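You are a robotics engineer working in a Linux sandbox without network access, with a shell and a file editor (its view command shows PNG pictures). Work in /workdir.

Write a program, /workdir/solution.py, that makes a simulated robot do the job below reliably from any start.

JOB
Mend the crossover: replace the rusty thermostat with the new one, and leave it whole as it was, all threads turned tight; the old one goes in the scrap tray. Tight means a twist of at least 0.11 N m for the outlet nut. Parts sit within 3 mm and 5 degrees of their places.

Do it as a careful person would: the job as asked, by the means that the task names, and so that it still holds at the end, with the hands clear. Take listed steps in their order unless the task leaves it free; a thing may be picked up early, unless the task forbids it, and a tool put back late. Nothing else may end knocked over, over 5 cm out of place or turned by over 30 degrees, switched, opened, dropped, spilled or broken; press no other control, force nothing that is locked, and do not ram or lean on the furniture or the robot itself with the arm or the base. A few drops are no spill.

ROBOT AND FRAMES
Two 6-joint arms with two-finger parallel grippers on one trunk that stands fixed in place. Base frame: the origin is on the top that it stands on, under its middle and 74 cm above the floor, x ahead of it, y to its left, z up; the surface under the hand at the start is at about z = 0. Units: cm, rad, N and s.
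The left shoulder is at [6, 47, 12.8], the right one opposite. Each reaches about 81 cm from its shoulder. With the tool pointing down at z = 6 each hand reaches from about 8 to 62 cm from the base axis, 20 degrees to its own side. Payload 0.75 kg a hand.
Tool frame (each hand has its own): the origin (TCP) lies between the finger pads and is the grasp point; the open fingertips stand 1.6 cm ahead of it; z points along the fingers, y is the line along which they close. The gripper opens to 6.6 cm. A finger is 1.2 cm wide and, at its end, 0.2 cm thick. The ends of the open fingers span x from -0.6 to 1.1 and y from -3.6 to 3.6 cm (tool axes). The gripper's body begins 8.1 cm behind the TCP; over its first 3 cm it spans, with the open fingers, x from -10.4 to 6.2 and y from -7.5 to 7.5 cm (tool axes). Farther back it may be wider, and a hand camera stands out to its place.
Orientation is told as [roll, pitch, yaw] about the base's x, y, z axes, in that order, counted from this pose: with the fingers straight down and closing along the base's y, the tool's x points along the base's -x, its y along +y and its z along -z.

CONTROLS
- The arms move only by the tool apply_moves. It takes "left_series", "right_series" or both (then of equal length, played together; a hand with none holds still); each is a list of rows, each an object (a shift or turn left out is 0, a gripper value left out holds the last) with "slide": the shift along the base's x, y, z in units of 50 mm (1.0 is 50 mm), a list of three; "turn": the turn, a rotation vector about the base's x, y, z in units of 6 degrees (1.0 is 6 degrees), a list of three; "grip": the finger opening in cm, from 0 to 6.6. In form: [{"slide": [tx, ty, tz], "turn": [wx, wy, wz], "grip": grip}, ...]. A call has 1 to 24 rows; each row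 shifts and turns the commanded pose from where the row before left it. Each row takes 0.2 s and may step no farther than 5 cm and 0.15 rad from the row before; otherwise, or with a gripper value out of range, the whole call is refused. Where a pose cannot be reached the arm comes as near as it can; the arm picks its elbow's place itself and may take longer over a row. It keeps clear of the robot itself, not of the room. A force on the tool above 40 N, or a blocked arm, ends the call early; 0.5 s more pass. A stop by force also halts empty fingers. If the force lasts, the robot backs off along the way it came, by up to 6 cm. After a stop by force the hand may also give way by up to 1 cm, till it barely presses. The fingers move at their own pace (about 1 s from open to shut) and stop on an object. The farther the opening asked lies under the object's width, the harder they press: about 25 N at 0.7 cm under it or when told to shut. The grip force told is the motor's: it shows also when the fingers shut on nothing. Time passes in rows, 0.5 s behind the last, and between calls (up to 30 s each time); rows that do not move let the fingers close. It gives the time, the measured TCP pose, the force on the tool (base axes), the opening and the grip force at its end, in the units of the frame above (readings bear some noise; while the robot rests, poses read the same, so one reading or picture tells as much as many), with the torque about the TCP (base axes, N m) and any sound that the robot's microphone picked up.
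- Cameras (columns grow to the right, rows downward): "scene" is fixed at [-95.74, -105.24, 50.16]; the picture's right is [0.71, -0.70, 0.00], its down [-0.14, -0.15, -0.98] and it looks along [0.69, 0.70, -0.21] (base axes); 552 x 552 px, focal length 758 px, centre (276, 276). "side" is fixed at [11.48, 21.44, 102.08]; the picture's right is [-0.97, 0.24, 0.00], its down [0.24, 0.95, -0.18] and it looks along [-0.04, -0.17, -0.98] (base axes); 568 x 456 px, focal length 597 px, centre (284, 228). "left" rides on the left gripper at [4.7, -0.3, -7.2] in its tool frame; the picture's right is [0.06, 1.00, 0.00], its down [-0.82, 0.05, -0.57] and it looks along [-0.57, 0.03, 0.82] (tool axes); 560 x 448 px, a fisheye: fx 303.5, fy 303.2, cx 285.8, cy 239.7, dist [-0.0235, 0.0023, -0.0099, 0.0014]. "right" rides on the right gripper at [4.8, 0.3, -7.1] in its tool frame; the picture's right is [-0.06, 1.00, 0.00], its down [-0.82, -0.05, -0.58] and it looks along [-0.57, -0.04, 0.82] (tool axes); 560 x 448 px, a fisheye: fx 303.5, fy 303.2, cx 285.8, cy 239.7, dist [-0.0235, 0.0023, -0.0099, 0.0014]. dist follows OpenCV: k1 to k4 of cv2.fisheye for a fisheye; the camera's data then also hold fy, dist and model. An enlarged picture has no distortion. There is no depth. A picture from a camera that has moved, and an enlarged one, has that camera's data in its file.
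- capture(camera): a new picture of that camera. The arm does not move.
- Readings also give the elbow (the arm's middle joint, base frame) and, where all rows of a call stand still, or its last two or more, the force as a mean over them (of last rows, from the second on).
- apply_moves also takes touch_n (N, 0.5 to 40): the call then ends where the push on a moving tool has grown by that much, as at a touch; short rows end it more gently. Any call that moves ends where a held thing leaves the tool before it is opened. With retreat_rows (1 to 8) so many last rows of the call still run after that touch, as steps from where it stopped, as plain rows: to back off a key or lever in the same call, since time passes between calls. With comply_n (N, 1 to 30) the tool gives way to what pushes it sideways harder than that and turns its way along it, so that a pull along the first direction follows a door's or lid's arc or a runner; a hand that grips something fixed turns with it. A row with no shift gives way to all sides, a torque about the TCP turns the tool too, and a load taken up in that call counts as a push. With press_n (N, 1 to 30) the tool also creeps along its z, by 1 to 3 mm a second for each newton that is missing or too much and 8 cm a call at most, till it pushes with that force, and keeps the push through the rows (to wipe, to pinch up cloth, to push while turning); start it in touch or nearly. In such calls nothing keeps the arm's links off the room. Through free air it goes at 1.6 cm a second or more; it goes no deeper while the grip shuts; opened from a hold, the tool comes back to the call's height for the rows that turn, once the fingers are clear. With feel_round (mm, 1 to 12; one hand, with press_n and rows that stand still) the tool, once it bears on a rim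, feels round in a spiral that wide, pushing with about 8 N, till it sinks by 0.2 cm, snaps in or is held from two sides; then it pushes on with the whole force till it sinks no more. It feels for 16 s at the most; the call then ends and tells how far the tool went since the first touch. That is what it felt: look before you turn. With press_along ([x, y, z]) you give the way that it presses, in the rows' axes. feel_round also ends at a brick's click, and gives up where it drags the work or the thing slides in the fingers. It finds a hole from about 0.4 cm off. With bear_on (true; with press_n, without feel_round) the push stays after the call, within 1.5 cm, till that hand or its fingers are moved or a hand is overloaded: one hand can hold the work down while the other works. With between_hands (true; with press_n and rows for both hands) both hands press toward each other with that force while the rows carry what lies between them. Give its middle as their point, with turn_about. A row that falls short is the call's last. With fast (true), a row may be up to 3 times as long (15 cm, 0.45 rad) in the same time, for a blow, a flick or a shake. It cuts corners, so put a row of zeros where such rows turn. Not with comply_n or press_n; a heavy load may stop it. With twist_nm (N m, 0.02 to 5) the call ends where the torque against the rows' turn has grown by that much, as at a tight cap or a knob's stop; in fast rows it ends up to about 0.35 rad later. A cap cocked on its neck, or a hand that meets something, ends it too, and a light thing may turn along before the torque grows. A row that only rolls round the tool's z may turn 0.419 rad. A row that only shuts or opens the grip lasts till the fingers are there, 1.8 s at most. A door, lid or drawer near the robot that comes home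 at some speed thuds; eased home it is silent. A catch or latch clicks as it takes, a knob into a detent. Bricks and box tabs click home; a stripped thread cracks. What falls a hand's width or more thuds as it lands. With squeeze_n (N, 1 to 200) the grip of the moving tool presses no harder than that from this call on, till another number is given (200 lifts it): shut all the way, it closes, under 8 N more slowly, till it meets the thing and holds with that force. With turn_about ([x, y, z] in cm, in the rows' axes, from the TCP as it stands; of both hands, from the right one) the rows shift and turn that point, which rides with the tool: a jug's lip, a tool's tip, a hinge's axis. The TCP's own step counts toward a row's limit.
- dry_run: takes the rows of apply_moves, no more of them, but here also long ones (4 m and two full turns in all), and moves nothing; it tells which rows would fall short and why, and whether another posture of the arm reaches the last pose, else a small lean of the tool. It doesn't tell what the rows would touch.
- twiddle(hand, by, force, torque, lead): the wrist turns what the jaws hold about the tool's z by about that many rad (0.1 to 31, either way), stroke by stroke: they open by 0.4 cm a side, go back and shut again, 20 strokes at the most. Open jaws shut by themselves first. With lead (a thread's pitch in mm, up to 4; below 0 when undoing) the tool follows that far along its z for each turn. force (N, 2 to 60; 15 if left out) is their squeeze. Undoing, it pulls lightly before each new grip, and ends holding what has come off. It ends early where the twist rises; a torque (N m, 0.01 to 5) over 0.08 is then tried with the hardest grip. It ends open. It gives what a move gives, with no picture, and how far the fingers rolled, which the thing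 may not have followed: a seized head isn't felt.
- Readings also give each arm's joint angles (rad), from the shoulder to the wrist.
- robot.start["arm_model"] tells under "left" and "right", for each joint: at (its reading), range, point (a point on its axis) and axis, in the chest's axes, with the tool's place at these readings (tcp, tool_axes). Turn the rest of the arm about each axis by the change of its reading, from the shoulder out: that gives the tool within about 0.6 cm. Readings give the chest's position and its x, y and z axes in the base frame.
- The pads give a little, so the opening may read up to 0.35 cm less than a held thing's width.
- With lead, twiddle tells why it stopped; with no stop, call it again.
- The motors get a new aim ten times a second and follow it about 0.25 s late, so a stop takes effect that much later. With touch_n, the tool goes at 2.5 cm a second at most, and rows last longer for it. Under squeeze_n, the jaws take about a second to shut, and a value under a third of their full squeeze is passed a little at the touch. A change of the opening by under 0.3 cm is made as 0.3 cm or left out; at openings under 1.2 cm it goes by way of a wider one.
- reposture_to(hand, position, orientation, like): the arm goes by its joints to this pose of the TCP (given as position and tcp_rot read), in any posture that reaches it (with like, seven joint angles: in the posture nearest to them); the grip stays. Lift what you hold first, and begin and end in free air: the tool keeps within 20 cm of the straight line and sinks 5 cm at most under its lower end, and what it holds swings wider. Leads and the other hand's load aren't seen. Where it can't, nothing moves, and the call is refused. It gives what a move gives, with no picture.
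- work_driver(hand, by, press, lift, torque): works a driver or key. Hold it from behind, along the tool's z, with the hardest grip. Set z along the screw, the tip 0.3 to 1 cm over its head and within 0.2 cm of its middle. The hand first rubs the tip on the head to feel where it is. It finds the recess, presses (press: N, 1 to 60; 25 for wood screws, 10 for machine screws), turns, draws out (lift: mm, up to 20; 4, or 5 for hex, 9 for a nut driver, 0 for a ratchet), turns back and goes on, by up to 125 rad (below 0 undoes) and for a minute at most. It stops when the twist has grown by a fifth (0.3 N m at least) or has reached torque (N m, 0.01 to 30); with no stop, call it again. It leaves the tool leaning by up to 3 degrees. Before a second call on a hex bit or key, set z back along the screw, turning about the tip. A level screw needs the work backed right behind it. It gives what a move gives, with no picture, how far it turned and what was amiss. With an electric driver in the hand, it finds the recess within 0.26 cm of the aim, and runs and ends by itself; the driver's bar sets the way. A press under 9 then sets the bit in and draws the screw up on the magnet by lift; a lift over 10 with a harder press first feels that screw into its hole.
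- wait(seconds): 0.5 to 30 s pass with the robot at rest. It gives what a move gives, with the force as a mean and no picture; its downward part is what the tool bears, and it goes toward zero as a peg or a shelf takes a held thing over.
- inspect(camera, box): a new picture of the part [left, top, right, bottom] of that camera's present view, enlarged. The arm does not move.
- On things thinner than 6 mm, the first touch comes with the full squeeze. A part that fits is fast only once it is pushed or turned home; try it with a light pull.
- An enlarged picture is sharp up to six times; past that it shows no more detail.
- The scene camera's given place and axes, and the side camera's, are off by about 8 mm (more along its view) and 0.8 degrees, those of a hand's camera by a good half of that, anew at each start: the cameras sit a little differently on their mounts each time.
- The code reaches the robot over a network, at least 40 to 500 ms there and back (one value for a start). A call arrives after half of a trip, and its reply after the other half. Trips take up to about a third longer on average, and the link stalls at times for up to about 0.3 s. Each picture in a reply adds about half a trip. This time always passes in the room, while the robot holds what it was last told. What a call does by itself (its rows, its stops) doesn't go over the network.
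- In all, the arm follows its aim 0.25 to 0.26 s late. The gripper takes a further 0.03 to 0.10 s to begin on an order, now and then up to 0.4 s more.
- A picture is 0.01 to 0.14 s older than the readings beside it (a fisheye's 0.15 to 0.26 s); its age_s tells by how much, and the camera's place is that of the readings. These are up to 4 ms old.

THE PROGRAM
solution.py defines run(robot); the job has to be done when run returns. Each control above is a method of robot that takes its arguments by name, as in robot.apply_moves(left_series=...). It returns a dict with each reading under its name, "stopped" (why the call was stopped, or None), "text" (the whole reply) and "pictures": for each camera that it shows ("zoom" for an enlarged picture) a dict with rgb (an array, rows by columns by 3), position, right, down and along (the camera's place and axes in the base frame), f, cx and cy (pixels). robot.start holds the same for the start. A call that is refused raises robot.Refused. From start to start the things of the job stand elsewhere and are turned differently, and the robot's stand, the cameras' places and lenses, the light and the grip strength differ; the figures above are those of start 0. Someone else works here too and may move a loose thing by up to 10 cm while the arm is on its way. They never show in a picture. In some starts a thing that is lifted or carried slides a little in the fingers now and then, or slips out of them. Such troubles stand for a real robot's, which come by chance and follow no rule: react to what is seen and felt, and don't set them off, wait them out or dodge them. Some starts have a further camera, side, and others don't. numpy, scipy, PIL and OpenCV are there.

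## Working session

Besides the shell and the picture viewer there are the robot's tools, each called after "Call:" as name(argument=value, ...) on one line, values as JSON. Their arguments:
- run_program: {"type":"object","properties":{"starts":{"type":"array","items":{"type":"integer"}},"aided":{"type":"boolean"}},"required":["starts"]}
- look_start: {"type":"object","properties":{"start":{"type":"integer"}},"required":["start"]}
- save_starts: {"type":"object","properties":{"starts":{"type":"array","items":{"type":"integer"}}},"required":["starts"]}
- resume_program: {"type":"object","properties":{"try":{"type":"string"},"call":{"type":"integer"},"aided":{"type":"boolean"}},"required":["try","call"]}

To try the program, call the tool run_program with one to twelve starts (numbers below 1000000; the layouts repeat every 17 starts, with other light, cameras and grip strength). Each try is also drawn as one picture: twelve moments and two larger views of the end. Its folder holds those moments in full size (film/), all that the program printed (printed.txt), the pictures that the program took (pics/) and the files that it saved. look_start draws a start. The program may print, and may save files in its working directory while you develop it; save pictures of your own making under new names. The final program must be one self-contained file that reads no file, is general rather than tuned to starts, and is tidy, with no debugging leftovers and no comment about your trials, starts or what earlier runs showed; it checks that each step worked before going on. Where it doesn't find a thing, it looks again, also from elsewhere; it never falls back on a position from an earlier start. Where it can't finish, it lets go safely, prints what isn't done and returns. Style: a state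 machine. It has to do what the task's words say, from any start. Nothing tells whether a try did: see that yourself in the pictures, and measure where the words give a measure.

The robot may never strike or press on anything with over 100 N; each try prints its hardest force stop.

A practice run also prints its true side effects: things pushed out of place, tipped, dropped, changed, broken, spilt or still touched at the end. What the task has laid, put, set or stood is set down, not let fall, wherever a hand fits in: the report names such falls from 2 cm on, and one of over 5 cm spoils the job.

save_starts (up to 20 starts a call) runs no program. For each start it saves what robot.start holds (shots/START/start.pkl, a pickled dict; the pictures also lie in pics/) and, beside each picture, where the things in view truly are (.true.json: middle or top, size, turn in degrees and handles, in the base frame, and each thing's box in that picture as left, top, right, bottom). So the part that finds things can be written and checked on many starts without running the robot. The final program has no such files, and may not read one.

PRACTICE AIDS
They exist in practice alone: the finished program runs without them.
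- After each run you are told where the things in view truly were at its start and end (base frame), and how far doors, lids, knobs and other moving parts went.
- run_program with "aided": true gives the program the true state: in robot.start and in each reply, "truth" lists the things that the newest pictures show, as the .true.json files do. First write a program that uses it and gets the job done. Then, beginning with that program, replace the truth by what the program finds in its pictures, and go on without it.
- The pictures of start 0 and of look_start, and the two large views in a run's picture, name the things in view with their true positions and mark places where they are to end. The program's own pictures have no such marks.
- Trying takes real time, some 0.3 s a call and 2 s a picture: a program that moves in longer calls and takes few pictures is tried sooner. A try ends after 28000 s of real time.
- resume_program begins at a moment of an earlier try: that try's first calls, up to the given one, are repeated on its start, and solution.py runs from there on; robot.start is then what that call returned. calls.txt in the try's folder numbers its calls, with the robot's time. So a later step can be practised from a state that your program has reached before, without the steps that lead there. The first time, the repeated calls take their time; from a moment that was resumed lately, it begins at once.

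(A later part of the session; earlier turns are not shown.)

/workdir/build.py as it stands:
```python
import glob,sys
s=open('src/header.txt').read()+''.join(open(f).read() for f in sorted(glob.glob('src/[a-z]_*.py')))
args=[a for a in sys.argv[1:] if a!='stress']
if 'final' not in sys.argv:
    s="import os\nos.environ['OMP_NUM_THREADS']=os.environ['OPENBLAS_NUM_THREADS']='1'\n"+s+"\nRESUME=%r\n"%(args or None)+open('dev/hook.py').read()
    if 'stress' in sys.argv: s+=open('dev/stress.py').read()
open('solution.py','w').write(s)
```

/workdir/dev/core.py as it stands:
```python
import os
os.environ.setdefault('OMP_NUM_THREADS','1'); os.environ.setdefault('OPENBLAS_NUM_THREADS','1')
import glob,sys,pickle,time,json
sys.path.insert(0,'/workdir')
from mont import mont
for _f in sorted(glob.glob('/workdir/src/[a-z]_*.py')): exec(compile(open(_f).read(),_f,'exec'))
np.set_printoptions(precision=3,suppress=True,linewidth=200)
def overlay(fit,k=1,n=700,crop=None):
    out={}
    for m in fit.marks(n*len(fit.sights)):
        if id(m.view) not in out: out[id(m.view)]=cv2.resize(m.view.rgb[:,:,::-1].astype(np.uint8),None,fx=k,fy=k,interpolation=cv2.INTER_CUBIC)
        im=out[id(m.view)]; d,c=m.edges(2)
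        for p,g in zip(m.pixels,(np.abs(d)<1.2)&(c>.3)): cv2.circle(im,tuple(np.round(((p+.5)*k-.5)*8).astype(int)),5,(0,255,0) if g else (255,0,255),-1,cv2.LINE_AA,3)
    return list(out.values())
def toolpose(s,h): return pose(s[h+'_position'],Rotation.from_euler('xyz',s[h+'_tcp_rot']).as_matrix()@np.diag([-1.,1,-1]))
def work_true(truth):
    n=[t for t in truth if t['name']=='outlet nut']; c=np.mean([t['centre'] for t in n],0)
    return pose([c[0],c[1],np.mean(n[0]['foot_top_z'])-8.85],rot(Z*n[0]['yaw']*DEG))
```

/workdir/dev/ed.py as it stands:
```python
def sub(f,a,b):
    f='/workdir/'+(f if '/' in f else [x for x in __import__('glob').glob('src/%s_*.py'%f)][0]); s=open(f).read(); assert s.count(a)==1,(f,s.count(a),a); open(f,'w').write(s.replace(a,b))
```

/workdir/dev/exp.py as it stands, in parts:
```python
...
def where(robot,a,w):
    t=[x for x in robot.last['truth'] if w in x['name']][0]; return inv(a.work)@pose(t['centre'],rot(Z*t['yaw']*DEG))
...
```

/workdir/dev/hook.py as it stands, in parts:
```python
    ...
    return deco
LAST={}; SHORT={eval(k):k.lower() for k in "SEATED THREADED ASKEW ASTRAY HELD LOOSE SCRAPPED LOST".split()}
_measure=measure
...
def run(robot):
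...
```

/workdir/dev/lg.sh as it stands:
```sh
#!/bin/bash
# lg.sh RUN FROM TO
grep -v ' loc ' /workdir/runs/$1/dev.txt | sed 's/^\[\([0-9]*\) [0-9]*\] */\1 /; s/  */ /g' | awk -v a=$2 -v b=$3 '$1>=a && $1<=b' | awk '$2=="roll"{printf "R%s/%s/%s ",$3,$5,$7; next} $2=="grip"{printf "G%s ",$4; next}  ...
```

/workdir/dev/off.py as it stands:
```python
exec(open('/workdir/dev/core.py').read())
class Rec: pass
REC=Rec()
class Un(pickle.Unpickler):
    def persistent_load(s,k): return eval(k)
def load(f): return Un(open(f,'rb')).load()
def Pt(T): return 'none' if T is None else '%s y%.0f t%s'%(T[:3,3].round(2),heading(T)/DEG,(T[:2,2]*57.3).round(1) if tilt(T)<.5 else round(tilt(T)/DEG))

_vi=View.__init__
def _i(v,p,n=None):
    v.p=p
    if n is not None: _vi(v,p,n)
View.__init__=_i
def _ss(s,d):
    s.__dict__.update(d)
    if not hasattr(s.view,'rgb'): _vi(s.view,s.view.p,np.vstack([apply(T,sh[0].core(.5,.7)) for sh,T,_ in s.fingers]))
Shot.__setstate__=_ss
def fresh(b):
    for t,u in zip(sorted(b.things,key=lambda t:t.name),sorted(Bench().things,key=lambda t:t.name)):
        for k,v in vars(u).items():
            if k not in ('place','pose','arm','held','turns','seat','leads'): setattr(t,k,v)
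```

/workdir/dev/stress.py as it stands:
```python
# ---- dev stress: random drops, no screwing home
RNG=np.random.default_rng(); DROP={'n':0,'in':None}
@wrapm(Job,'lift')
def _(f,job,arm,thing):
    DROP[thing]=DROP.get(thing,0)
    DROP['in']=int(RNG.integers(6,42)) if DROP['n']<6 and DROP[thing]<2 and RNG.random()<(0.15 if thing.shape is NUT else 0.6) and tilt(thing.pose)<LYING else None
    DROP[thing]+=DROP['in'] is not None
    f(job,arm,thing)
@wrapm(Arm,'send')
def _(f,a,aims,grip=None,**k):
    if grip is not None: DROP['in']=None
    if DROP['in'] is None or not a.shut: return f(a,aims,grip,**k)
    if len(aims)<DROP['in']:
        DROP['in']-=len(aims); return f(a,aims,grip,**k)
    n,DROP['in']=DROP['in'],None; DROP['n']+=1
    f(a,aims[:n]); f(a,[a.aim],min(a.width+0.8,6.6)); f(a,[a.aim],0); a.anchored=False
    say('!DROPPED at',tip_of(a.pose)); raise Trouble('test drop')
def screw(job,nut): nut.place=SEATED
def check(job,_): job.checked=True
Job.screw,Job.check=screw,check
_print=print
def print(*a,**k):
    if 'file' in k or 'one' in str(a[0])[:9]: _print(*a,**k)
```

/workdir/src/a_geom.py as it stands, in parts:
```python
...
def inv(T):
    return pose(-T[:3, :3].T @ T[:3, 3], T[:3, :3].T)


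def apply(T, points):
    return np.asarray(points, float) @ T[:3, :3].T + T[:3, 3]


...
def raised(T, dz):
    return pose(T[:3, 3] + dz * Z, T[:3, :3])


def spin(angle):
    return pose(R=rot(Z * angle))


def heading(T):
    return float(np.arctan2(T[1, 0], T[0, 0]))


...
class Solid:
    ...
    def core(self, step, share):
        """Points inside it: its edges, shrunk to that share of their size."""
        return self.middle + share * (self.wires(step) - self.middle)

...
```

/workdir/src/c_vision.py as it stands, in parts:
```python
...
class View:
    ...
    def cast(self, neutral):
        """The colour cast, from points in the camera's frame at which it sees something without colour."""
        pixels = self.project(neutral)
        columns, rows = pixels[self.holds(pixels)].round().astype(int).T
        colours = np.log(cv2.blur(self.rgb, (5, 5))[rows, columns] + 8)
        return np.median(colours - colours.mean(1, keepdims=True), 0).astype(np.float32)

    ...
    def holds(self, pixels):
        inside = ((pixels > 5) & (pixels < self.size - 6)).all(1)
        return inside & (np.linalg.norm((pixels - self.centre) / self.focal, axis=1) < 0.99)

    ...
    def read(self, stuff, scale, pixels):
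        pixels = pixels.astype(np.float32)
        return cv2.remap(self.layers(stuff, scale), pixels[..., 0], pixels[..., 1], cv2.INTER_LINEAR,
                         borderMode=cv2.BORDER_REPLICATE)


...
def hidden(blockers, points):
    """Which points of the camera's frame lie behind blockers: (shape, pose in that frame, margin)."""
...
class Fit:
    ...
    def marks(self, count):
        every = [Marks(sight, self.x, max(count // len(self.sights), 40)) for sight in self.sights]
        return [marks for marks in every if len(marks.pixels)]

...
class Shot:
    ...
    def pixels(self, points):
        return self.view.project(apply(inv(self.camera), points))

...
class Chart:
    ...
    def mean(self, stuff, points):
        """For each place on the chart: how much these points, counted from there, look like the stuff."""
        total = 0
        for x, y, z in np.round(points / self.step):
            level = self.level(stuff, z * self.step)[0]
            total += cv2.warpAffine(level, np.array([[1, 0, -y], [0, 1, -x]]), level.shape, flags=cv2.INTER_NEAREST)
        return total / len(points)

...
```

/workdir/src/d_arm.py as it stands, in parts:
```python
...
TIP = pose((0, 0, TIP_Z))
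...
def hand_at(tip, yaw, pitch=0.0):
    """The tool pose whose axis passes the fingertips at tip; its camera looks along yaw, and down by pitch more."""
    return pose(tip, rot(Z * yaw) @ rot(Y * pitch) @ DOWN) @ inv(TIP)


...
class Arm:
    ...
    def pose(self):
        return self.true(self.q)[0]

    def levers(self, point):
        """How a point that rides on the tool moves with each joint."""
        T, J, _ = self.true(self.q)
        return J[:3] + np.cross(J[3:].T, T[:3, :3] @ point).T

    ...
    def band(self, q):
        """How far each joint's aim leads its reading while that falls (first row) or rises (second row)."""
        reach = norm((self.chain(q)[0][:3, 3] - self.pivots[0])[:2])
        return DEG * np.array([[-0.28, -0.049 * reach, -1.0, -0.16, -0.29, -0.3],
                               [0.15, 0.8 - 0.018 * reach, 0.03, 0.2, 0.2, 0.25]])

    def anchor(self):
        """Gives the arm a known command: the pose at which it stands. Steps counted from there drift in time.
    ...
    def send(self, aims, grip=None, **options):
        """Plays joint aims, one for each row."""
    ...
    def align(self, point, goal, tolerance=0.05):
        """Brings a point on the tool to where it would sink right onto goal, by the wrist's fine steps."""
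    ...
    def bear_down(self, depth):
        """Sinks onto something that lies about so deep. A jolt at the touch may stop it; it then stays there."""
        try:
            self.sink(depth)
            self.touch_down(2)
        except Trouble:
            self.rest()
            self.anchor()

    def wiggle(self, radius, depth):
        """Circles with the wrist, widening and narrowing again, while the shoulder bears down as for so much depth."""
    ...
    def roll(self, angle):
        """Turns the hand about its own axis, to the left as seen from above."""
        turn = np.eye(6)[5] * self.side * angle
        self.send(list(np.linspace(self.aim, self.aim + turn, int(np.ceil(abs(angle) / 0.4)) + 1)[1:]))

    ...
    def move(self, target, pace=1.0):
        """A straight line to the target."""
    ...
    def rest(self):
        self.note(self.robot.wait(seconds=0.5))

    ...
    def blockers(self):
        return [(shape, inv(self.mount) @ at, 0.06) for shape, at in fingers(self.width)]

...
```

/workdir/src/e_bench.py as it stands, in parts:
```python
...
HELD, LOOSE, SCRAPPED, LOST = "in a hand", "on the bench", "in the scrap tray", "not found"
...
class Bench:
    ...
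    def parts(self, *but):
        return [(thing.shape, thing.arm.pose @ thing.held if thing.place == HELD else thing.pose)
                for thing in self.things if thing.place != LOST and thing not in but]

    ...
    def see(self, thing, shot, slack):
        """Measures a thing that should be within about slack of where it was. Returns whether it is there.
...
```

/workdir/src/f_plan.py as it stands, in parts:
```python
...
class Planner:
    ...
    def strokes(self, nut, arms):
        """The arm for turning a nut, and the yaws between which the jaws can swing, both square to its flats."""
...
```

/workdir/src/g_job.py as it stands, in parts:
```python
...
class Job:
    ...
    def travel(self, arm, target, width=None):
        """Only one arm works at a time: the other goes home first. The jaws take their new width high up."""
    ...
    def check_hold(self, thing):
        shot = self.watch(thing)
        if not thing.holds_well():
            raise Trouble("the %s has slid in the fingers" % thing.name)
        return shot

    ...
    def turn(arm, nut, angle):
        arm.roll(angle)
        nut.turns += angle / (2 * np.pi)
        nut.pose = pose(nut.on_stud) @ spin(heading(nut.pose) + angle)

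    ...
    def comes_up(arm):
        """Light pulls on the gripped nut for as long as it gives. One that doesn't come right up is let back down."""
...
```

```bash
cd /workdir && for f in runs/0[2-4]*/dev.txt; do grep -B12 '!STOP' $f | awk -v f=$f '/ # /{st=$4" "$5} / see /{th=$4" "$5} /!STOP/{match($0,/at [0-9]+ N/); if(RSTART) print substr($0,RSTART+3,RLENGTH-5), th, substr(f,6,12)}'; done | sort -n | awk '{printf "%s(%s %s %s) ",$1,$2,$3,$4}'; ls runs | wc -l
```

```text
40(028_start102  ) 40(outle held 028_start106) 40(outle held 029_start124) 40(outle held 029_start124) 40(outle held 032_start150) 40(outle held 037_start145) 40(outle held 039_start167) 40(outle held 046_start302) 40(outle held 046_start305) 42(outle held 046_start306) 44(outle held 046_start304) 46(028_start102  ) 46(outle askew 041_start158) 47(water loose 038_start167) 48(water loose 038_start167) 49(028_start102  ) 49(outle loose 045_start164) 58(outle askew 032_start150) 58(water loose 038_start167) 59(outle askew 032_start150) 59(outle askew 032_start150) 66(outle loose 045_start164) 116
```

```bash
cd /workdir && ls runs/046_start306/s | grep job | awk -F_ '$1>=380 && $1<=410' | tr '\n' ' '; cat > dev/x_touch.py <<'E'
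nut=[n for n in job.bench.nuts if n.place==HELD][0]; arm=nut.arm
_, first, span = job.plan.strokes(nut, [arm])
goal = pose(nut.seat[:3, 3]) @ spin(heading(hand_at((0, 0, 0), first + span) @ nut.held))
job.travel(arm, raised(goal, nut.clear + 1.5) @ inv(nut.held)); job.check_hold(nut)
def sink(depth,step):
    lever=arm.levers(TIP[:3,3]); turn=np.zeros(6); turn[1]=-depth/lever[2,1]; low,high=arm.band(arm.q)
    start = np.where(np.abs(turn) > 0.0012, arm.q + np.where(turn > 0, high, low), arm.aim)
    arm.send(list(np.linspace(start, start + turn, int(np.ceil(depth/step))+1)) + [start + turn] * 2)
out=[]
for k in range(24):
    step=(0.15,0.05,0.3)[k%3]
    arm.move(raised(goal, nut.mouth + 0.7) @ inv(nut.held), pace=0.4)
    if k%3==0: job.check_hold(nut)
    lead = nut.shape[0].middle * Z
    arm.align(apply(nut.held, lead), apply(goal, lead))
    depth = apply(arm.pose @ nut.held, lead)[2] - apply(goal, lead)[2] - 0.55
    try: sink(depth,step); r='ok'
    except Trouble as e: r=str(e).split('limit at')[-1][:4]; arm.rest(); arm.anchor()
    out.append((step,r,round(float((arm.pose@nut.held)[2,3]),2)))
    if not job.comes_up(arm):
        out.append('caught'); arm.roll(0.6)
        up=job.comes_up(arm)
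        if not up: break
        arm.roll(-0.6)
print(out)
E
python3 build.py 046_start306 394 /workdir/dev/x_touch.py
```

```text
0383_job.pkl 0395_job.pkl 0408_job.pkl 
```

```bash
cd /workdir && python3 build.py 046_start306 395 /workdir/dev/x_touch.py
```

```text
(no output)
```

Call:
resume_program(try="046_start306", call=395, aided=true)

```text
start 306: the program crashed; ended at 974 s after 100 calls; force stops 0; side effects: none; picture: runs/047_start306/film.png
truly, at the start (base frame, cm): new thermostat middle [5.1, -14.9, 1.4], turned 15.0 degrees; water outlet middle [20.5, -2.5, 10.4], turned -92.0 degrees; outlet nut middle [20.1, 3.1, 7.9], turned -92.0 degrees; outlet nut middle [19.7, -8.1, 7.9], turned -92.0 degrees; scrap top [17.5, 26.6, -0.6], turned -92.0 degrees; thermostat leaflet middle [47.2, -6.9, 12.3], turned -102.0 degrees; scrap tray middle [17.5, 26.6, 0.7], turned -92.0 degrees; thermostat holder middle [14.4, -29.3, 0.6], turned -92.0 degrees
truly, at the end (base frame, cm): new thermostat middle [20.0, -2.5, 5.6], turned 87.0 degrees; water outlet middle [20.4, -2.6, 10.4], turned -92.0 degrees; outlet nut middle [33.3, 8.8, -0.4], turned 147.0 degrees; outlet nut middle [19.7, -8.1, 8.6], turned 19.0 degrees; rusty thermostat middle [17.7, 26.4, 1.8], turned -91.0 degrees; scrap top [17.5, 26.6, -0.6], turned -92.0 degrees; thermostat holder middle [14.4, -29.3, 0.6], turned -92.0 degrees; thermostat leaflet middle [47.2, -6.9, 12.3], turned -102.0 degrees; scrap tray middle [17.5, 26.6, 0.7], turned -92.0 degrees
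Traceback (most recent call last):
  File "solution.py", line 2128, in run
    if RESUME and len(RESUME)>2: exec(open(RESUME[2]).read(),dict(globals(),job=job))
                                 ~~~~^^^^^^^^^^^^^^^^^^^^^^^^^^^^^^^^^^^^^^^^^^^^^^^^
  File "<string>", line 13, in <module>
  File "solution.py", line 1870, in check_hold
    raise Trouble("the %s has slid in the fingers" % thing.name)
<run_path>.Trouble: the outlet nut has slid in the fingers
```

```bash
cd /workdir && bash dev/lg.sh 047_start306 395 500 120 | sed 's/ F .*//' | tr '\n' ';' | cut -c1-2600
```

```text
398 see outle held [ 5.5 0.28 10.62] y151 t[ 0. -1.] m0.95 l0.83 H[0.1 0. 0.38] | T (5.5 0.2 10.7) y120 t1;401 see outle held [5.58 0.03 9.96] y150 t[0.4 0.1] m0.97 l0.85 H[ 0.12 -0.01 0.35] | T (5.6 -0.0 10.0) y119 t0;a2 405 sink -0.80 [-0.16 0.01 0.88];a2 411 sink -0.80 [-0.21 0.07 0.67];a1 416 sink -0.80 [0.06 0.06 0.62];418 see outle held [5.51 0.09 9.93] y150 t[ 0.9 -0.4] m0.98 l0.88 H[ 0.12 -0.01 0.33] | T (5.5 -0.0 9.9) y119 t1;a2 422 sink -0.80 [-0.14 0. 0.67];a1 428 sink -0.80 [-0.12 0.04 0.59];a3 435 sink -0.80 [-0.21 0.08 0.76];437 see outle held [ 5.56 0.05 10.04] y150 t[ 0.7 -0.6] m0.97 l0.91 H[ 0.14 -0.02 0.36] | T (5.6 -0.0 10.0) y119 t1;a2 441 sink -0.80 [-0.17 -0.01 0.71];a1 446 sink -0.80 [-0.23 0.13 0.67];a3 453 sink -0.80 [-0.14 -0.04 0.59];455 see outle held [5.55 0.11 9.91] y149 t[ 0.5 -0.1] m1.00 l0.93 H[ 0.15 -0.02 0.46] | T (5.6 -0.1 9.7) y118 t1;a3 460 sink -0.80 [-0.21 -0.06 0.59];a1 464 !STOP apply_moves stopped in row 6 (right hand): the held thing left the tool; the commanded pose is now the meas;467 sink -0.80 [-0.02 0.05 0.58];a2 472 sink -0.80 [-0.11 0.04 0.73];475 see outle held [5.68 0.17 9.51] y147 t[-0.6 0.9] m0.76 l0.99 H[ 0.35 -0.01 0.77] | T (5.6 -0.0 9.1)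 y111 t0;a4 481 sink -0.80 [-0.19 0.07 0.59];a2 488 sink -0.80 [-0.08 -0.02 0.63];a1 493 sink -0.80 [-0.05 0.15 0.67];495 see outle held [5.66 0.11 9.94] y146 t[-2.2 -0.7] m0.65 l0.72 H[ 0.43 -0.02 0.83] | T (5.6 -0.0 9.1) y111 t0;
```

```bash
cd /workdir && python3 - <<'E'
exec(open('/workdir/dev/ed.py').read())
sub('d','''A jolt at the touch may stop it; it then stays there."""''','''A jolt at the touch may stop it; it then bears on anew."""''')
sub('d','''            self.rest()
            self.anchor()
''','''            self.rest()
            self.anchor()
            self.sink(0.4)
''')
E
mkdir -p runs/047_start306/s; cp runs/046_start306/s/0395_job.pkl runs/047_start306/s/0464_job.pkl; cat > dev/x_r.py <<'E'
for a in job.away: a.anchored=False
job.run()
E
python3 build.py 047_start306 464 /workdir/dev/x_r.py
```

```text
(no output)
```

Call:
resume_program(try="047_start306", call=464, aided=true)

```text
start 306: the program ran to its end; ended at 998 s after 46 calls; force stops 0; side effects: none; picture: runs/048_start306/film.png
truly, at the start (base frame, cm): new thermostat middle [5.1, -14.9, 1.4], turned 15.0 degrees; water outlet middle [20.5, -2.5, 10.4], turned -92.0 degrees; outlet nut middle [20.1, 3.1, 7.9], turned -92.0 degrees; outlet nut middle [19.7, -8.1, 7.9], turned -92.0 degrees; scrap top [17.5, 26.6, -0.6], turned -92.0 degrees; thermostat leaflet middle [47.2, -6.9, 12.3], turned -102.0 degrees; scrap tray middle [17.5, 26.6, 0.7], turned -92.0 degrees; thermostat holder middle [14.4, -29.3, 0.6], turned -92.0 degrees
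truly, at the end (base frame, cm): water outlet middle [20.4, -2.6, 10.4], turned -92.0 degrees; outlet nut middle [33.3, 8.8, -0.4], turned 147.0 degrees; outlet nut middle [19.7, -8.1, 8.6], turned 27.0 degrees; rusty thermostat middle [17.7, 26.4, 1.8], turned -91.0 degrees; scrap top [17.5, 26.6, -0.6], turned -92.0 degrees; thermostat holder middle [14.4, -29.3, 0.6], turned -92.0 degrees; scrap tray middle [17.5, 26.6, 0.7], turned -92.0 degrees; thermostat leaflet middle [47.2, -6.9, 12.3], turned -102.0 degrees
restart: "on its stud's end"
restart: "on its stud's end"
restart: "on its stud's end"
restart: "on its stud's end"
restart: "on its stud's end"
restart: "on its stud's end"
restart: "on its stud's end"
restart: "on its stud's end"
restart: "on its stud's end"
restart: "on its stud's end"
restart: "on its stud's end"
restart: "on its stud's end"
restart: "on its stud's end"
restart: "on its stud's end"
restart: "on its stud's end"
Not done: the outlet nut is still on its stud's end; the outlet nut is still on the bench.
```

```bash
cd /workdir && sed -i 's/"SEATED THREADED ASKEW/"PERCHED SEATED THREADED ASKEW/' dev/hook.py && python3 build.py 047_start306 464 /workdir/dev/x_r.py
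```

```text
(no output)
```

Call:
resume_program(try="047_start306", call=464, aided=true)

```text
start 306: the program ran to its end; ended at 1414 s after 281 calls; force stops 0; side effects: none; picture: runs/049_start306/film.png
truly, at the start (base frame, cm): new thermostat middle [5.1, -14.9, 1.4], turned 15.0 degrees; water outlet middle [20.5, -2.5, 10.4], turned -92.0 degrees; outlet nut middle [20.1, 3.1, 7.9], turned -92.0 degrees; outlet nut middle [19.7, -8.1, 7.9], turned -92.0 degrees; scrap top [17.5, 26.6, -0.6], turned -92.0 degrees; thermostat leaflet middle [47.2, -6.9, 12.3], turned -102.0 degrees; scrap tray middle [17.5, 26.6, 0.7], turned -92.0 degrees; thermostat holder middle [14.4, -29.3, 0.6], turned -92.0 degrees
truly, at the end (base frame, cm): water outlet middle [20.4, -2.6, 10.4], turned -92.0 degrees; outlet nut middle [20.1, 3.1, 7.9], turned 17.0 degrees; outlet nut middle [19.7, -8.1, 7.9], turned 19.0 degrees; rusty thermostat middle [17.7, 26.4, 1.8], turned -91.0 degrees; scrap top [17.5, 26.6, -0.6], turned -92.0 degrees; thermostat holder middle [14.4, -29.3, 0.6], turned -92.0 degrees; scrap tray middle [17.5, 26.6, 0.7], turned -92.0 degrees; thermostat leaflet middle [47.2, -6.9, 12.3], turned -102.0 degrees
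Done: the new thermostat is in, both nuts are tight, the old one is in the tray.
```

```bash
cd /workdir && grep -h '!TEXT' runs/0[34]*/dev.txt | sed 's/^[^ ]* [^ ]* //; s/[0-9.]\+/N/g' | cut -c1-90 | sort | uniq -c | sort -rn | head -8; python3 build.py
```

```text
     44 !TEXT right hand out of reach, approached as far as the arm can: row N (row N: the arm wou
     21 !TEXT heard: thud
      2 !TEXT left hand out of reach, approached as far as the arm can: row N (row N: the arm woul
```

Call:
run_program(starts=[307,308,309,310,311,312,313], aided=true)

```text
start 307: the program ran to its end; ended at 1532 s after 694 calls; force stops 0; side effects: none; picture: runs/050_start307/film.png
truly, at the start (base frame, cm): new thermostat middle [25.1, -34.3, 1.9], turned 67.0 degrees; water outlet middle [15.8, -4.6, 10.9], turned -92.0 degrees; outlet nut middle [15.4, 1.0, 8.4], turned -92.0 degrees; outlet nut middle [15.1, -10.2, 8.4], turned -92.0 degrees; scrap top [12.6, 24.5, -0.1], turned -92.0 degrees; thermostat leaflet middle [36.1, -4.0, 12.8], turned -91.0 degrees; scrap tray middle [12.6, 24.5, 1.2], turned -92.0 degrees; thermostat holder middle [10.0, -31.4, 1.1], turned -92.0 degrees
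truly, at the end (base frame, cm): new thermostat middle [15.3, -4.5, 6.1], turned 88.0 degrees; water outlet middle [15.8, -4.5, 10.9], turned -92.0 degrees; outlet nut middle [15.4, 1.0, 8.4], turned -160.0 degrees; outlet nut middle [15.1, -10.2, 8.4], turned 139.0 degrees; rusty thermostat middle [12.7, 24.4, 2.3], turned -90.0 degrees; scrap top [12.6, 24.5, -0.1], turned -92.0 degrees; thermostat holder middle [10.0, -31.4, 1.1], turned -92.0 degrees; scrap tray middle [12.6, 24.5, 1.2], turned -92.0 degrees; thermostat leaflet middle [36.1, -4.0, 12.8], turned -91.0 degrees
scrap: the rusty thermostat is not where it was
take: stopped in row 7 (right hand): the held thing left the tool; the commanded pose is now the measured one
Done: the new thermostat is in, both nuts are tight, the old one is in the tray.

start 308: the program ran to its end; ended at 1437 s after 673 calls; force stops 0; side effects: none; picture: runs/050_start308/film.png
truly, at the start (base frame, cm): new thermostat middle [18.8, -18.9, 1.5], turned 95.0 degrees; water outlet middle [20.2, -0.5, 10.5], turned -88.0 degrees; outlet nut middle [19.4, 5.0, 8.0], turned -88.0 degrees; outlet nut middle [19.9, -6.2, 8.0], turned -88.0 degrees; scrap top [15.1, 28.3, -0.5], turned -88.0 degrees; thermostat leaflet middle [47.6, -6.6, 12.4], turned -75.0 degrees; thermostat holder middle [16.2, -27.7, 0.7], turned -88.0 degrees; scrap tray middle [15.1, 28.3, 0.8], turned -88.0 degrees
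truly, at the end (base frame, cm): new thermostat middle [19.7, -0.5, 5.7], turned 91.0 degrees; water outlet middle [20.2, -0.6, 10.5], turned -88.0 degrees; outlet nut middle [19.4, 5.0, 8.0], turned 144.0 degrees; outlet nut middle [19.9, -6.2, 8.0], turned 142.0 degrees; rusty thermostat middle [15.3, 28.1, 1.9], turned -87.0 degrees; scrap top [15.1, 28.3, -0.5], turned -88.0 degrees; thermostat holder middle [16.2, -27.7, 0.7], turned -88.0 degrees; scrap tray middle [15.1, 28.3, 0.8], turned -88.0 degrees; thermostat leaflet middle [47.6, -6.6, 12.4], turned -75.0 degrees
take: the seal ring is not where it was
Done: the new thermostat is in, both nuts are tight, the old one is in the tray.

start 309: the program ran to its end; ended at 1292 s after 713 calls; force stops 0; side effects: none; picture: runs/050_start309/film.png
truly, at the start (base frame, cm): new thermostat middle [21.1, -22.0, 1.9], turned 154.0 degrees; water outlet middle [17.1, -3.9, 10.8], turned -94.0 degrees; outlet nut middle [16.9, 1.7, 8.4], turned -94.0 degrees; outlet nut middle [16.1, -9.5, 8.4], turned -94.0 degrees; scrap top [15.1, 25.3, -0.1], turned -94.0 degrees; thermostat leaflet middle [45.3, -5.4, 12.8], turned -101.0 degrees; scrap tray middle [15.1, 25.3, 1.2], turned -94.0 degrees; thermostat holder middle [10.1, -30.5, 1.1], turned -94.0 degrees
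truly, at the end (base frame, cm): new thermostat middle [16.5, -3.9, 6.1], turned -95.0 degrees; water outlet middle [17.1, -3.9, 10.8], turned -94.0 degrees; outlet nut middle [16.9, 1.7, 8.4], turned -60.0 degrees; outlet nut middle [16.1, -9.5, 8.4], turned -100.0 degrees; rusty thermostat middle [15.1, 25.1, 2.3], turned -93.0 degrees; scrap top [15.1, 25.3, -0.1], turned -94.0 degrees; scrap tray middle [15.1, 25.3, 1.2], turned -94.0 degrees; thermostat holder middle [10.1, -30.5, 1.1], turned -94.0 degrees; thermostat leaflet middle [45.3, -5.4, 12.8], turned -101.0 degrees
fit: the nut has not caught its thread
Done: the new thermostat is in, both nuts are tight, the old one is in the tray.

start 310: the program ran to its end; ended at 1222 s after 646 calls; force stops 1, the hardest at 50 N; side effects: none; picture: runs/050_start310/film.png
truly, at the start (base frame, cm): new thermostat middle [17.9, -17.6, 1.9], turned -25.0 degrees; water outlet middle [16.5, 0.4, 10.8], turned -76.0 degrees; outlet nut middle [14.7, 5.7, 8.3], turned -76.0 degrees; outlet nut middle [17.3, -5.2, 8.3], turned -76.0 degrees; scrap top [5.8, 27.6, -0.1], turned -76.0 degrees; thermostat leaflet middle [43.0, 17.8, 12.7], turned -69.0 degrees; thermostat holder middle [17.9, -27.0, 1.1], turned -76.0 degrees; scrap tray middle [5.8, 27.6, 1.2], turned -76.0 degrees
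truly, at the end (base frame, cm): new thermostat middle [16.0, 0.3, 6.1], turned 105.0 degrees; water outlet middle [16.5, 0.5, 10.8], turned -76.0 degrees; outlet nut middle [14.7, 5.7, 8.3], turned 157.0 degrees; outlet nut middle [17.3, -5.2, 8.3], turned -84.0 degrees; rusty thermostat middle [5.9, 27.5, 2.3], turned -75.0 degrees; scrap top [5.8, 27.5, -0.1], turned -76.0 degrees; thermostat holder middle [17.9, -27.0, 1.1], turned -76.0 degrees; thermostat leaflet middle [43.0, 17.8, 12.7], turned -69.0 degrees; scrap tray middle [5.8, 27.5, 1.2], turned -76.0 degrees
scrap: stopped in row 5 (left hand): the force on the tool passed its limit at 50 N (the readings are from after the stop); the commanded pose is now the measured one
Done: the new thermostat is in, both nuts are tight, the old one is in the tray.

start 311: the program ran to its end; ended at 1277 s after 683 calls; force stops 0; side effects: none; picture: runs/050_start311/film.png
truly, at the start (base frame, cm): new thermostat middle [13.9, -21.6, 1.9], turned -154.0 degrees; water outlet middle [20.7, -4.7, 10.9], turned -97.0 degrees; outlet nut middle [20.8, 0.9, 8.4], turned -97.0 degrees; outlet nut middle [19.4, -10.2, 8.4], turned -97.0 degrees; scrap top [20.2, 24.6, -0.1], turned -97.0 degrees; thermostat leaflet middle [40.3, -17.1, 12.8], turned -107.0 degrees; thermostat holder middle [12.3, -30.9, 1.1], turned -97.0 degrees; scrap tray middle [20.2, 24.6, 1.2], turned -97.0 degrees
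truly, at the end (base frame, cm): new thermostat middle [20.1, -4.6, 6.1], turned -97.0 degrees; water outlet middle [20.7, -4.7, 10.9], turned -97.0 degrees; outlet nut middle [20.8, 0.9, 8.4], turned 12.0 degrees; outlet nut middle [19.4, -10.2, 8.4], turned 71.0 degrees; rusty thermostat middle [20.1, 24.6, 2.3], turned -95.0 degrees; scrap top [20.2, 24.6, -0.1], turned -97.0 degrees; scrap tray middle [20.2, 24.6, 1.2], turned -97.0 degrees; thermostat holder middle [12.3, -30.9, 1.1], turned -97.0 degrees; thermostat leaflet middle [40.3, -17.1, 12.8], turned -107.0 degrees
fit: stopped in row 5 (right hand): the held thing left the tool; the commanded pose is now the measured one
Done: the new thermostat is in, both nuts are tight, the old one is in the tray.

start 312: the program ran to its end; ended at 1364 s after 692 calls; force stops 0; side effects: none; picture: runs/050_start312/film.png
truly, at the start (base frame, cm): new thermostat middle [20.0, 23.8, 1.7], turned -155.0 degrees; water outlet middle [12.7, 4.5, 10.7], turned 85.0 degrees; outlet nut middle [12.8, -1.2, 8.2], turned 85.0 degrees; outlet nut middle [13.7, 10.0, 8.2], turned 85.0 degrees; scrap top [14.3, -24.8, -0.3], turned 85.0 degrees; thermostat holder middle [20.0, 30.9, 0.9], turned 85.0 degrees; scrap tray middle [14.3, -24.8, 1.0], turned 85.0 degrees
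truly, at the end (base frame, cm): new thermostat middle [13.3, 4.4, 5.9], turned -96.0 degrees; water outlet middle [12.7, 4.4, 10.7], turned 85.0 degrees; outlet nut middle [12.8, -1.2, 8.2], turned 78.0 degrees; outlet nut middle [13.7, 10.0, 8.2], turned 137.0 degrees; rusty thermostat middle [14.3, -24.7, 2.1], turned 87.0 degrees; scrap top [14.3, -24.7, -0.3], turned 85.0 degrees; thermostat holder middle [20.0, 30.9, 0.9], turned 85.0 degrees; scrap tray middle [14.3, -24.7, 1.0], turned 85.0 degrees
scrap: the rusty thermostat is not where it was
Done: the new thermostat is in, both nuts are tight, the old one is in the tray.

start 313: the program ran to its end; ended at 1394 s after 697 calls; force stops 0; side effects: none; picture: runs/050_start313/film.png
truly, at the start (base frame, cm): new thermostat middle [27.7, -18.8, 1.6], turned 71.0 degrees; water outlet middle [17.9, -5.3, 10.7], turned -95.0 degrees; outlet nut middle [17.8, 0.3, 8.2], turned -95.0 degrees; outlet nut middle [16.9, -10.8, 8.2], turned -95.0 degrees; scrap top [16.3, 24.0, -0.2], turned -95.0 degrees; thermostat leaflet middle [45.0, -9.4, 12.6], turned -104.0 degrees; thermostat holder middle [10.7, -31.8, 1.0], turned -95.0 degrees; scrap tray middle [16.3, 24.0, 1.1], turned -95.0 degrees
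truly, at the end (base frame, cm): new thermostat middle [17.4, -5.2, 6.0], turned -95.0 degrees; water outlet middle [18.0, -5.2, 10.7], turned -95.0 degrees; outlet nut middle [17.8, 0.3, 8.2], turned 16.0 degrees; outlet nut middle [16.9, -10.8, 8.2], turned 136.0 degrees; rusty thermostat middle [16.4, 23.7, 2.2], turned -95.0 degrees; scrap top [16.3, 23.9, -0.2], turned -95.0 degrees; thermostat holder middle [10.7, -31.8, 1.0], turned -95.0 degrees; scrap tray middle [16.3, 23.9, 1.1], turned -95.0 degrees; thermostat leaflet middle [45.0, -9.4, 12.6], turned -104.0 degrees
park: stopped in row 24 (left hand): the held thing left the tool; the commanded pose is now the measured one
scrap: the rusty thermostat is not where it was
screw: stopped in row 1 (right hand): the held thing left the tool; the commanded pose is now the measured one
Done: the new thermostat is in, both nuts are tight, the old one is in the tray.
```

```bash
cd /workdir && n=$(grep -m1 '!STOP' runs/050_start310/dev.txt | sed 's/^\[\([0-9]*\).*/\1/'); bash dev/lg.sh 050_start310 $((n-6)) $((n+14)) 150; echo; n=$(grep '!STOP' runs/050_start313/dev.txt | tail -1| sed 's/^\[\([0-9]*\).*/\1/'); bash dev/lg.sh 050_start313 $((n-6)) $((n+30)) 190; echo; grep -h UNSEEN runs/046_*/dev.txt runs/050_*/dev.txt | sed 's/  */ /g' | cut -c1-140; echo; for s in 309; do bash dev/lg.sh 050_start$s 660 720 400 | grep -o 'R-[^ ]*\|# .*\|G[0-9.]*' | tr '\n' ' '; grep ' roll -10' runs/050_start$s/dev.txt | awk '{printf "%s ",$10}'; done
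```

```text
260 see rusty held [-29.53 -3.45 12. ] y-43 t[ 0.5 -0.2] m0.80 l1.00 H[0.21 0. 3.35] | T (-29.8 -2.8 10.6) y-44 t1
260 see scrap loose [-28.49 -4.06 0.71] y-180 t[-0.9 -0.9] m0.94 l1.49 | T (-29.0 -3.3 0.0) y0 t0
262 see rusty held [-28.43 -4.08 4.95] y-44 t[-0. 0.1] m0.81 l0.83 H[ 0.21 -0. 3.36] | T (-28.9 -3.2 3.8) y-46 t0
262 see scrap loose [-28.51 -4.15 0.9 ] y180 t[-0.6 -0.6] m0.90 l1.57 | T (-29.0 -3.3 0.0) y0 t0
264 !STOP apply_moves stopped in row 5 (left hand): the force on the tool passed its limit at 50 N (the readings are from after the stop); the command
264 !TROUBLE Trouble('stopped in row 5 (left hand): the force on the tool passed its limit at 50 N (the readings are from after the stop); the command
264 # recover left 1 cpu 52
266 # scrap rusty thermostat 2 cpu 52
268 see rusty held [-29.09 -3.76 11.19] y-2 t[ 2.1 -0.4] m0.85 l0.97 H[ 0.28 -0. 3.27] | T (-28.8 -3.4 10.7) y-1 t1
268 see scrap loose [-29.32 -3.62 0.45] y-180 t[ 0.9 -1. ] m0.98 l1.54 | T (-29.0 -3.3 0.0) y0 t0
270 see rusty held [-29.34 -3.59 4.61] y0 t[ 0.5 -0.1] m0.81 l0.91 H[0.33 0.01 3.44] | T (-29.1 -3.3 4.2) y1 t0
270 see scrap loose [-29.3 -3.65 0.26] y-180 t[ 0.9 -0.7] m1.00 l1.46 | T (-29.0 -3.3 0.0) y0 t0
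273 sink 0.45 [ 0.08 0. -0.02] F [-1 6 14] [ 2 6 17]
278 see rusty scrapped [-29.13 -3.54 0.67] y0 t[ 0.8 -0.1] m0.78 l0.68 | T (-28.9 -3.2 0.4) y1 t0
278 # take new thermostat 1 cpu 54

a0 G1.21 R-10/1.23/1.75 R-10/1.28/1.43 R-10/1.01/0.95 R-10/0.64/0.64 507 !STOP apply_moves stopped in row 1 (right hand): the held thing left the tool; the commanded pose is now the measured
507 !TROUBLE Trouble('stopped in row 1 (right hand): the held thing left the tool; the commanded pose is now the measured one') ['screw', 'tighten', 'turn', 'roll', 'send']
507 # recover right 1 cpu 91
510 # screw outlet nut 2 cpu 91
514 see outle threaded [ 5.58 -0. 8.28] y-112 t[ 0.7 -0.4] m0.91 l1.27 | T (5.6 0.0 8.3) y-80 t0
516 see outle threaded [ 5.59 -0.01 8.27] y-110 t[-0.4 -0.1] m0.94 l1.11 | T (5.6 0.0 8.3) y-80 t0
a1 G1.21 R-10/1.21/0.46 R-10/1.21/0.43 R-10/1.21/0.80 R-10/1.21/0.83 R-10/1.23/1.84 528 see outle threaded [5.6 0.03 8.24] y-156 t[0.6 0. ] m0.94 l1.23 | T (5.6 0.0 8.3) y-126 t0
528 # take outlet nut 1 cpu 92
534 see outle loose [-12.92 13.02 -0.18] y-91 t[0.1 0.4] m0.91 l1.13 | T (-12.9 13.0 -0.0) y-120 t0
536 see outle loose [-12.92 13.03 -0.15] y-91 t[-0. 0.4] m0.97 l1.11 | T (-12.9 13.0 -0.0) y-120 t0

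[265 509] ! UNSEEN rusty scrapped [-29.03 -3.47 0.53] y-0 t[0.6 0.2] m0.81 l0.49 | T (-28.9 -3.2 0.4) y1 t0
[310 610] ! UNSEEN seal loose [-15.11 -11.87 0.2 ] y60 t[-0.2 0.3] m0.02 l0.12 
[294 669] ! UNSEEN seal loose [-15.16 -10.83 0.12] y60 t[-0.5 0.3] m0.03 l0.11 
[272 635] ! UNSEEN rusty scrapped [-28.94 -3.39 0.38] y0 t[ 0.3 -0.2] m0.86 l0.52 | T (-28.9 -3.6 0.4) y2 t0
[300 679] ! UNSEEN seal loose [-11.28 -12.16 -0.13] y0 t[-0.3 -0.5] m0.06 l0.12 
[288 596] ! UNSEEN rusty scrapped [-28.99 -3.52 0.57] y1 t[0.5 0.3] m0.80 l0.37 | T (-28.9 -3.6 0.4) y2 t0
[268 588] ! UNSEEN rusty scrapped [-28.89 -3.38 0.4 ] y1 t[ 0.3 -0.2] m0.84 l0.54 | T (-28.8 -3.5 0.4) y0 t0

G1.22 R-10/1.22/0.29 R-10/1.22/0.61 R-10/1.22/1.32 # check 1 cpu 81 # screw outlet nut 1 cpu 81 G1.22 R-10/1.25/1.00 R-10/1.31/1.21 # screw outlet nut 1 cpu 82 G1.22 R-10/1.28/1.22 R-10/1.34/1.31 # recover left 0 cpu 86 # recover right 0 cpu 86 # END cpu 86 0.07 0.08 0.05 0.10 0.07 0.09 0.06 0.06 0.05 0.08 0.04 0.04 0.03 0.02 0.02 0.06 0.05 0.02 0.07 0.07 0.02 0.03 0.05 0.09 0.29 0.00 0.08 0.09 0.04 0.04 0.05 0.03 0.06 0.03 0.04 0.03 0.03 0.08 0.01 -0.02 -0.02 -0.06 -0.05 -0.02 -0.01 -0.02 0.00 0.02 0.01 0.08 0.16 0.30 0.24 0.19 0.25 0.22 
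```

```bash
cd /workdir && grep ' roll ' runs/050_start313/dev.txt | awk '{gsub(/\[/,"",$1); if($1>=494&&$1<=507) print}' | cut -c1-100; cat > dev/t22.py <<'E'
exec(open('/workdir/dev/off.py').read())
_m=measure
ALL=[]
def measure(*a,**k):
    f=_m(*a,**k); ALL.append(f); return f
ims=[]
for r,n in (('046_start300',265),('050_start307',272),('050_start312',288),('050_start313',268),('042_start164',295),('042_start164',297)):
    b,thing,shot,slack=load('/workdir/runs/%s/s/%04d_see.pkl'%(r,n)); fresh(b); b.see(thing,shot,slack); f=ALL[-1]
    m=f.marks(500)[0]; g=m.groups['rust']; ins=(m.pixels-2.5*m.normal)[None,g]
    c=m.view.read('rust',1,ins)[0]; l=np.log(c[:,:3]+8)
    print(r,round(f.filling,2),{s:round(float(m.view.read(s,1,ins)[0,:,3].mean()),2) for s in ('red','metal','black')},np.percentile(l[:,0]-l[:,1],[10,50,90]).round(2),np.percentile(l[:,0]-2*l[:,1]+l[:,2],[10,50,90]).round(2))
E
python3 dev/t22.py
```

```text
494 1023] roll -10 w 1.21 lag 0.47 tq 0.03 [ 5.58 -0.16 9. ]
495 1024] roll -10 w 1.21 lag 0.56 tq 0.00 [ 5.54 -0.15 9. ]
496 1025] roll -10 w 1.21 lag 0.53 tq 0.00 [ 5.56 -0.12 8.92]
497 1026] roll -10 w 1.21 lag 0.22 tq 0.12 [ 5.52 -0.11 8.92]
503 1035] roll -10 w 1.23 lag 1.75 tq 0.24 [5.6 0.08 8.92]
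504 1036] roll -10 w 1.28 lag 1.43 tq 0.21 [5.66 0.17 8.93]
505 1037] roll -10 w 1.01 lag 0.95 tq -0.02 [5.95 0.48 8.87]
506 1038] roll -10 w 0.64 lag 0.64 tq 0.04 [6.23 0.65 8.82]
046_start300 0.09 {'red': 0.0, 'metal': 0.0, 'black': 0.04} [0.4  0.45 0.48] [0.09 0.14 0.19]
050_start307 0.06 {'red': 0.0, 'metal': 0.0, 'black': 0.02} [0.51 0.55 0.58] [0.16 0.21 0.23]
050_start312 0.07 {'red': 0.0, 'metal': 0.0, 'black': 0.0} [0.47 0.5  0.53] [0.18 0.2  0.23]
050_start313 0.12 {'red': 0.0, 'metal': 0.0, 'black': 0.0} [0.45 0.5  0.52] [0.19 0.21 0.24]
042_start164 0.0 {'red': 0.0, 'metal': 0.75, 'black': 0.38} [0.08 0.08 0.1 ] [0.08 0.09 0.1 ]
042_start164 0.0 {'red': 0.0, 'metal': 0.73, 'black': 0.5} [0.08 0.09 0.1 ] [0.07 0.09 0.1 ]
```

```bash
cd /workdir && cat > dev/t22.py <<'E'
exec(open('/workdir/dev/off.py').read())
for r in ('050_start307','046_start300'):
  out=[]
  for f in sorted(glob.glob('/workdir/runs/%s/s/*_see.pkl'%r))[::2]:
    b,thing,s,slack=load(f)
    c=s.view.cast(np.vstack([apply(T,sh[0].core(.5,.7)) for sh,T,_ in s.fingers]))
    pts=np.array([[x,y,7.0] for x in (-4.2,-3.7,3.7,4.2) for y in (-1,0,1)]+[[x,1.4,5.35] for x in(-12.4,12.4,-12,12)]+[[x,1,5.4] for x in (-9,-8.5,8.5,9)]); px=s.pixels(pts); ok=s.view.holds(px)&~hidden(s.blockers(b.parts()),apply(inv(s.camera),pts))
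    g=s.view.cast(apply(inv(s.camera),pts[ok])) if ok.any() else np.zeros(3)
    out.append('%s:%d,%d/%d,%d'%(thing.name[:2],100*(c[0]-c[1]),100*(c[2]-c[1]),100*(g[0]-g[1]),100*(g[2]-g[1])))
  print(' '.join(out))
E
python3 dev/t22.py
```

```text
ou:9,-2/0,0 ou:10,-2/7,-1 ou:4,2/0,0 ou:0,3/0,2 ou:0,3/0,0 wa:0,3/0,3 wa:0,4/-1,4 wa:-1,6/1,0 se:12,-2/8,-1 se:17,-6/0,0 ru:10,-2/7,0 ru:13,-3/7,-1 sc:19,-9/8,-1 ne:-5,10/0,0 ne:-3,8/0,0 ne:-1,5/0,0 ne:0,3/-1,5 ne:1,3/-1,4 se:16,-5/0,0 se:14,-3/8,-1 se:13,-3/8,-1 wa:0,4/1,0 wa:-1,5/0,1 wa:0,3/-1,4 wa:0,3/0,3 wa:0,3/0,3 wa:0,3/-1,4 wa:0,4/-1,4 ou:-2,6/0,0 ou:0,3/0,0 ou:2,0/-1,3 ou:0,3/-1,4 ou:0,3/0,3 ou:6,0/0,0 ou:11,-3/0,0 ou:11,-3/9,-5 ou:10,-2/7,-1 ou:0,4/-1,4 ou:0,3/0,3 ou:10,-2/8,-3 wa:10,-2/7,-1
ou:-2,3/0,0 ou:-1,2/-3,2 ou:-4,6/0,0 ou:2,2/2,0 ou:2,2/0,0 wa:3,1/2,0 wa:3,1/1,1 wa:2,2/-7,9 se:3,2/-3,3 se:4,2/0,0 ru:-2,4/-3,3 ru:1,2/-2,3 sc:8,-4/-2,4 ne:0,4/1,1 ne:1,3/1,1 ne:3,1/1,2 ne:3,1/1,2 se:-6,8/0,0 se:0,5/0,0 se:2,2/-1,2 se:1,2/-1,2 se:4,1/2,1 se:7,0/2,1 se:8,0/3,0 se:4,1/2,1 wa:2,2/-7,9 wa:3,1/2,1 wa:2,1/2,0 wa:3,1/2,0 wa:3,1/1,1 wa:3,1/2,1 wa:2,1/2,0 wa:2,1/2,0 wa:3,1/2,1 wa:3,1/1,1 ou:0,7/0,0 ou:0,4/0,0 ou:5,-1/2,1 ou:3,1/1,2 ou:2,1/1,1 ou:-3,4/0,0 ou:-1,2/10,-32 ou:0,1/1,-5 ou:-1,2/-3,3 ou:2,1/1,1 ou:3,0/1,1 ou:-1,2/-2,2 wa:0,1/-2,3
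```

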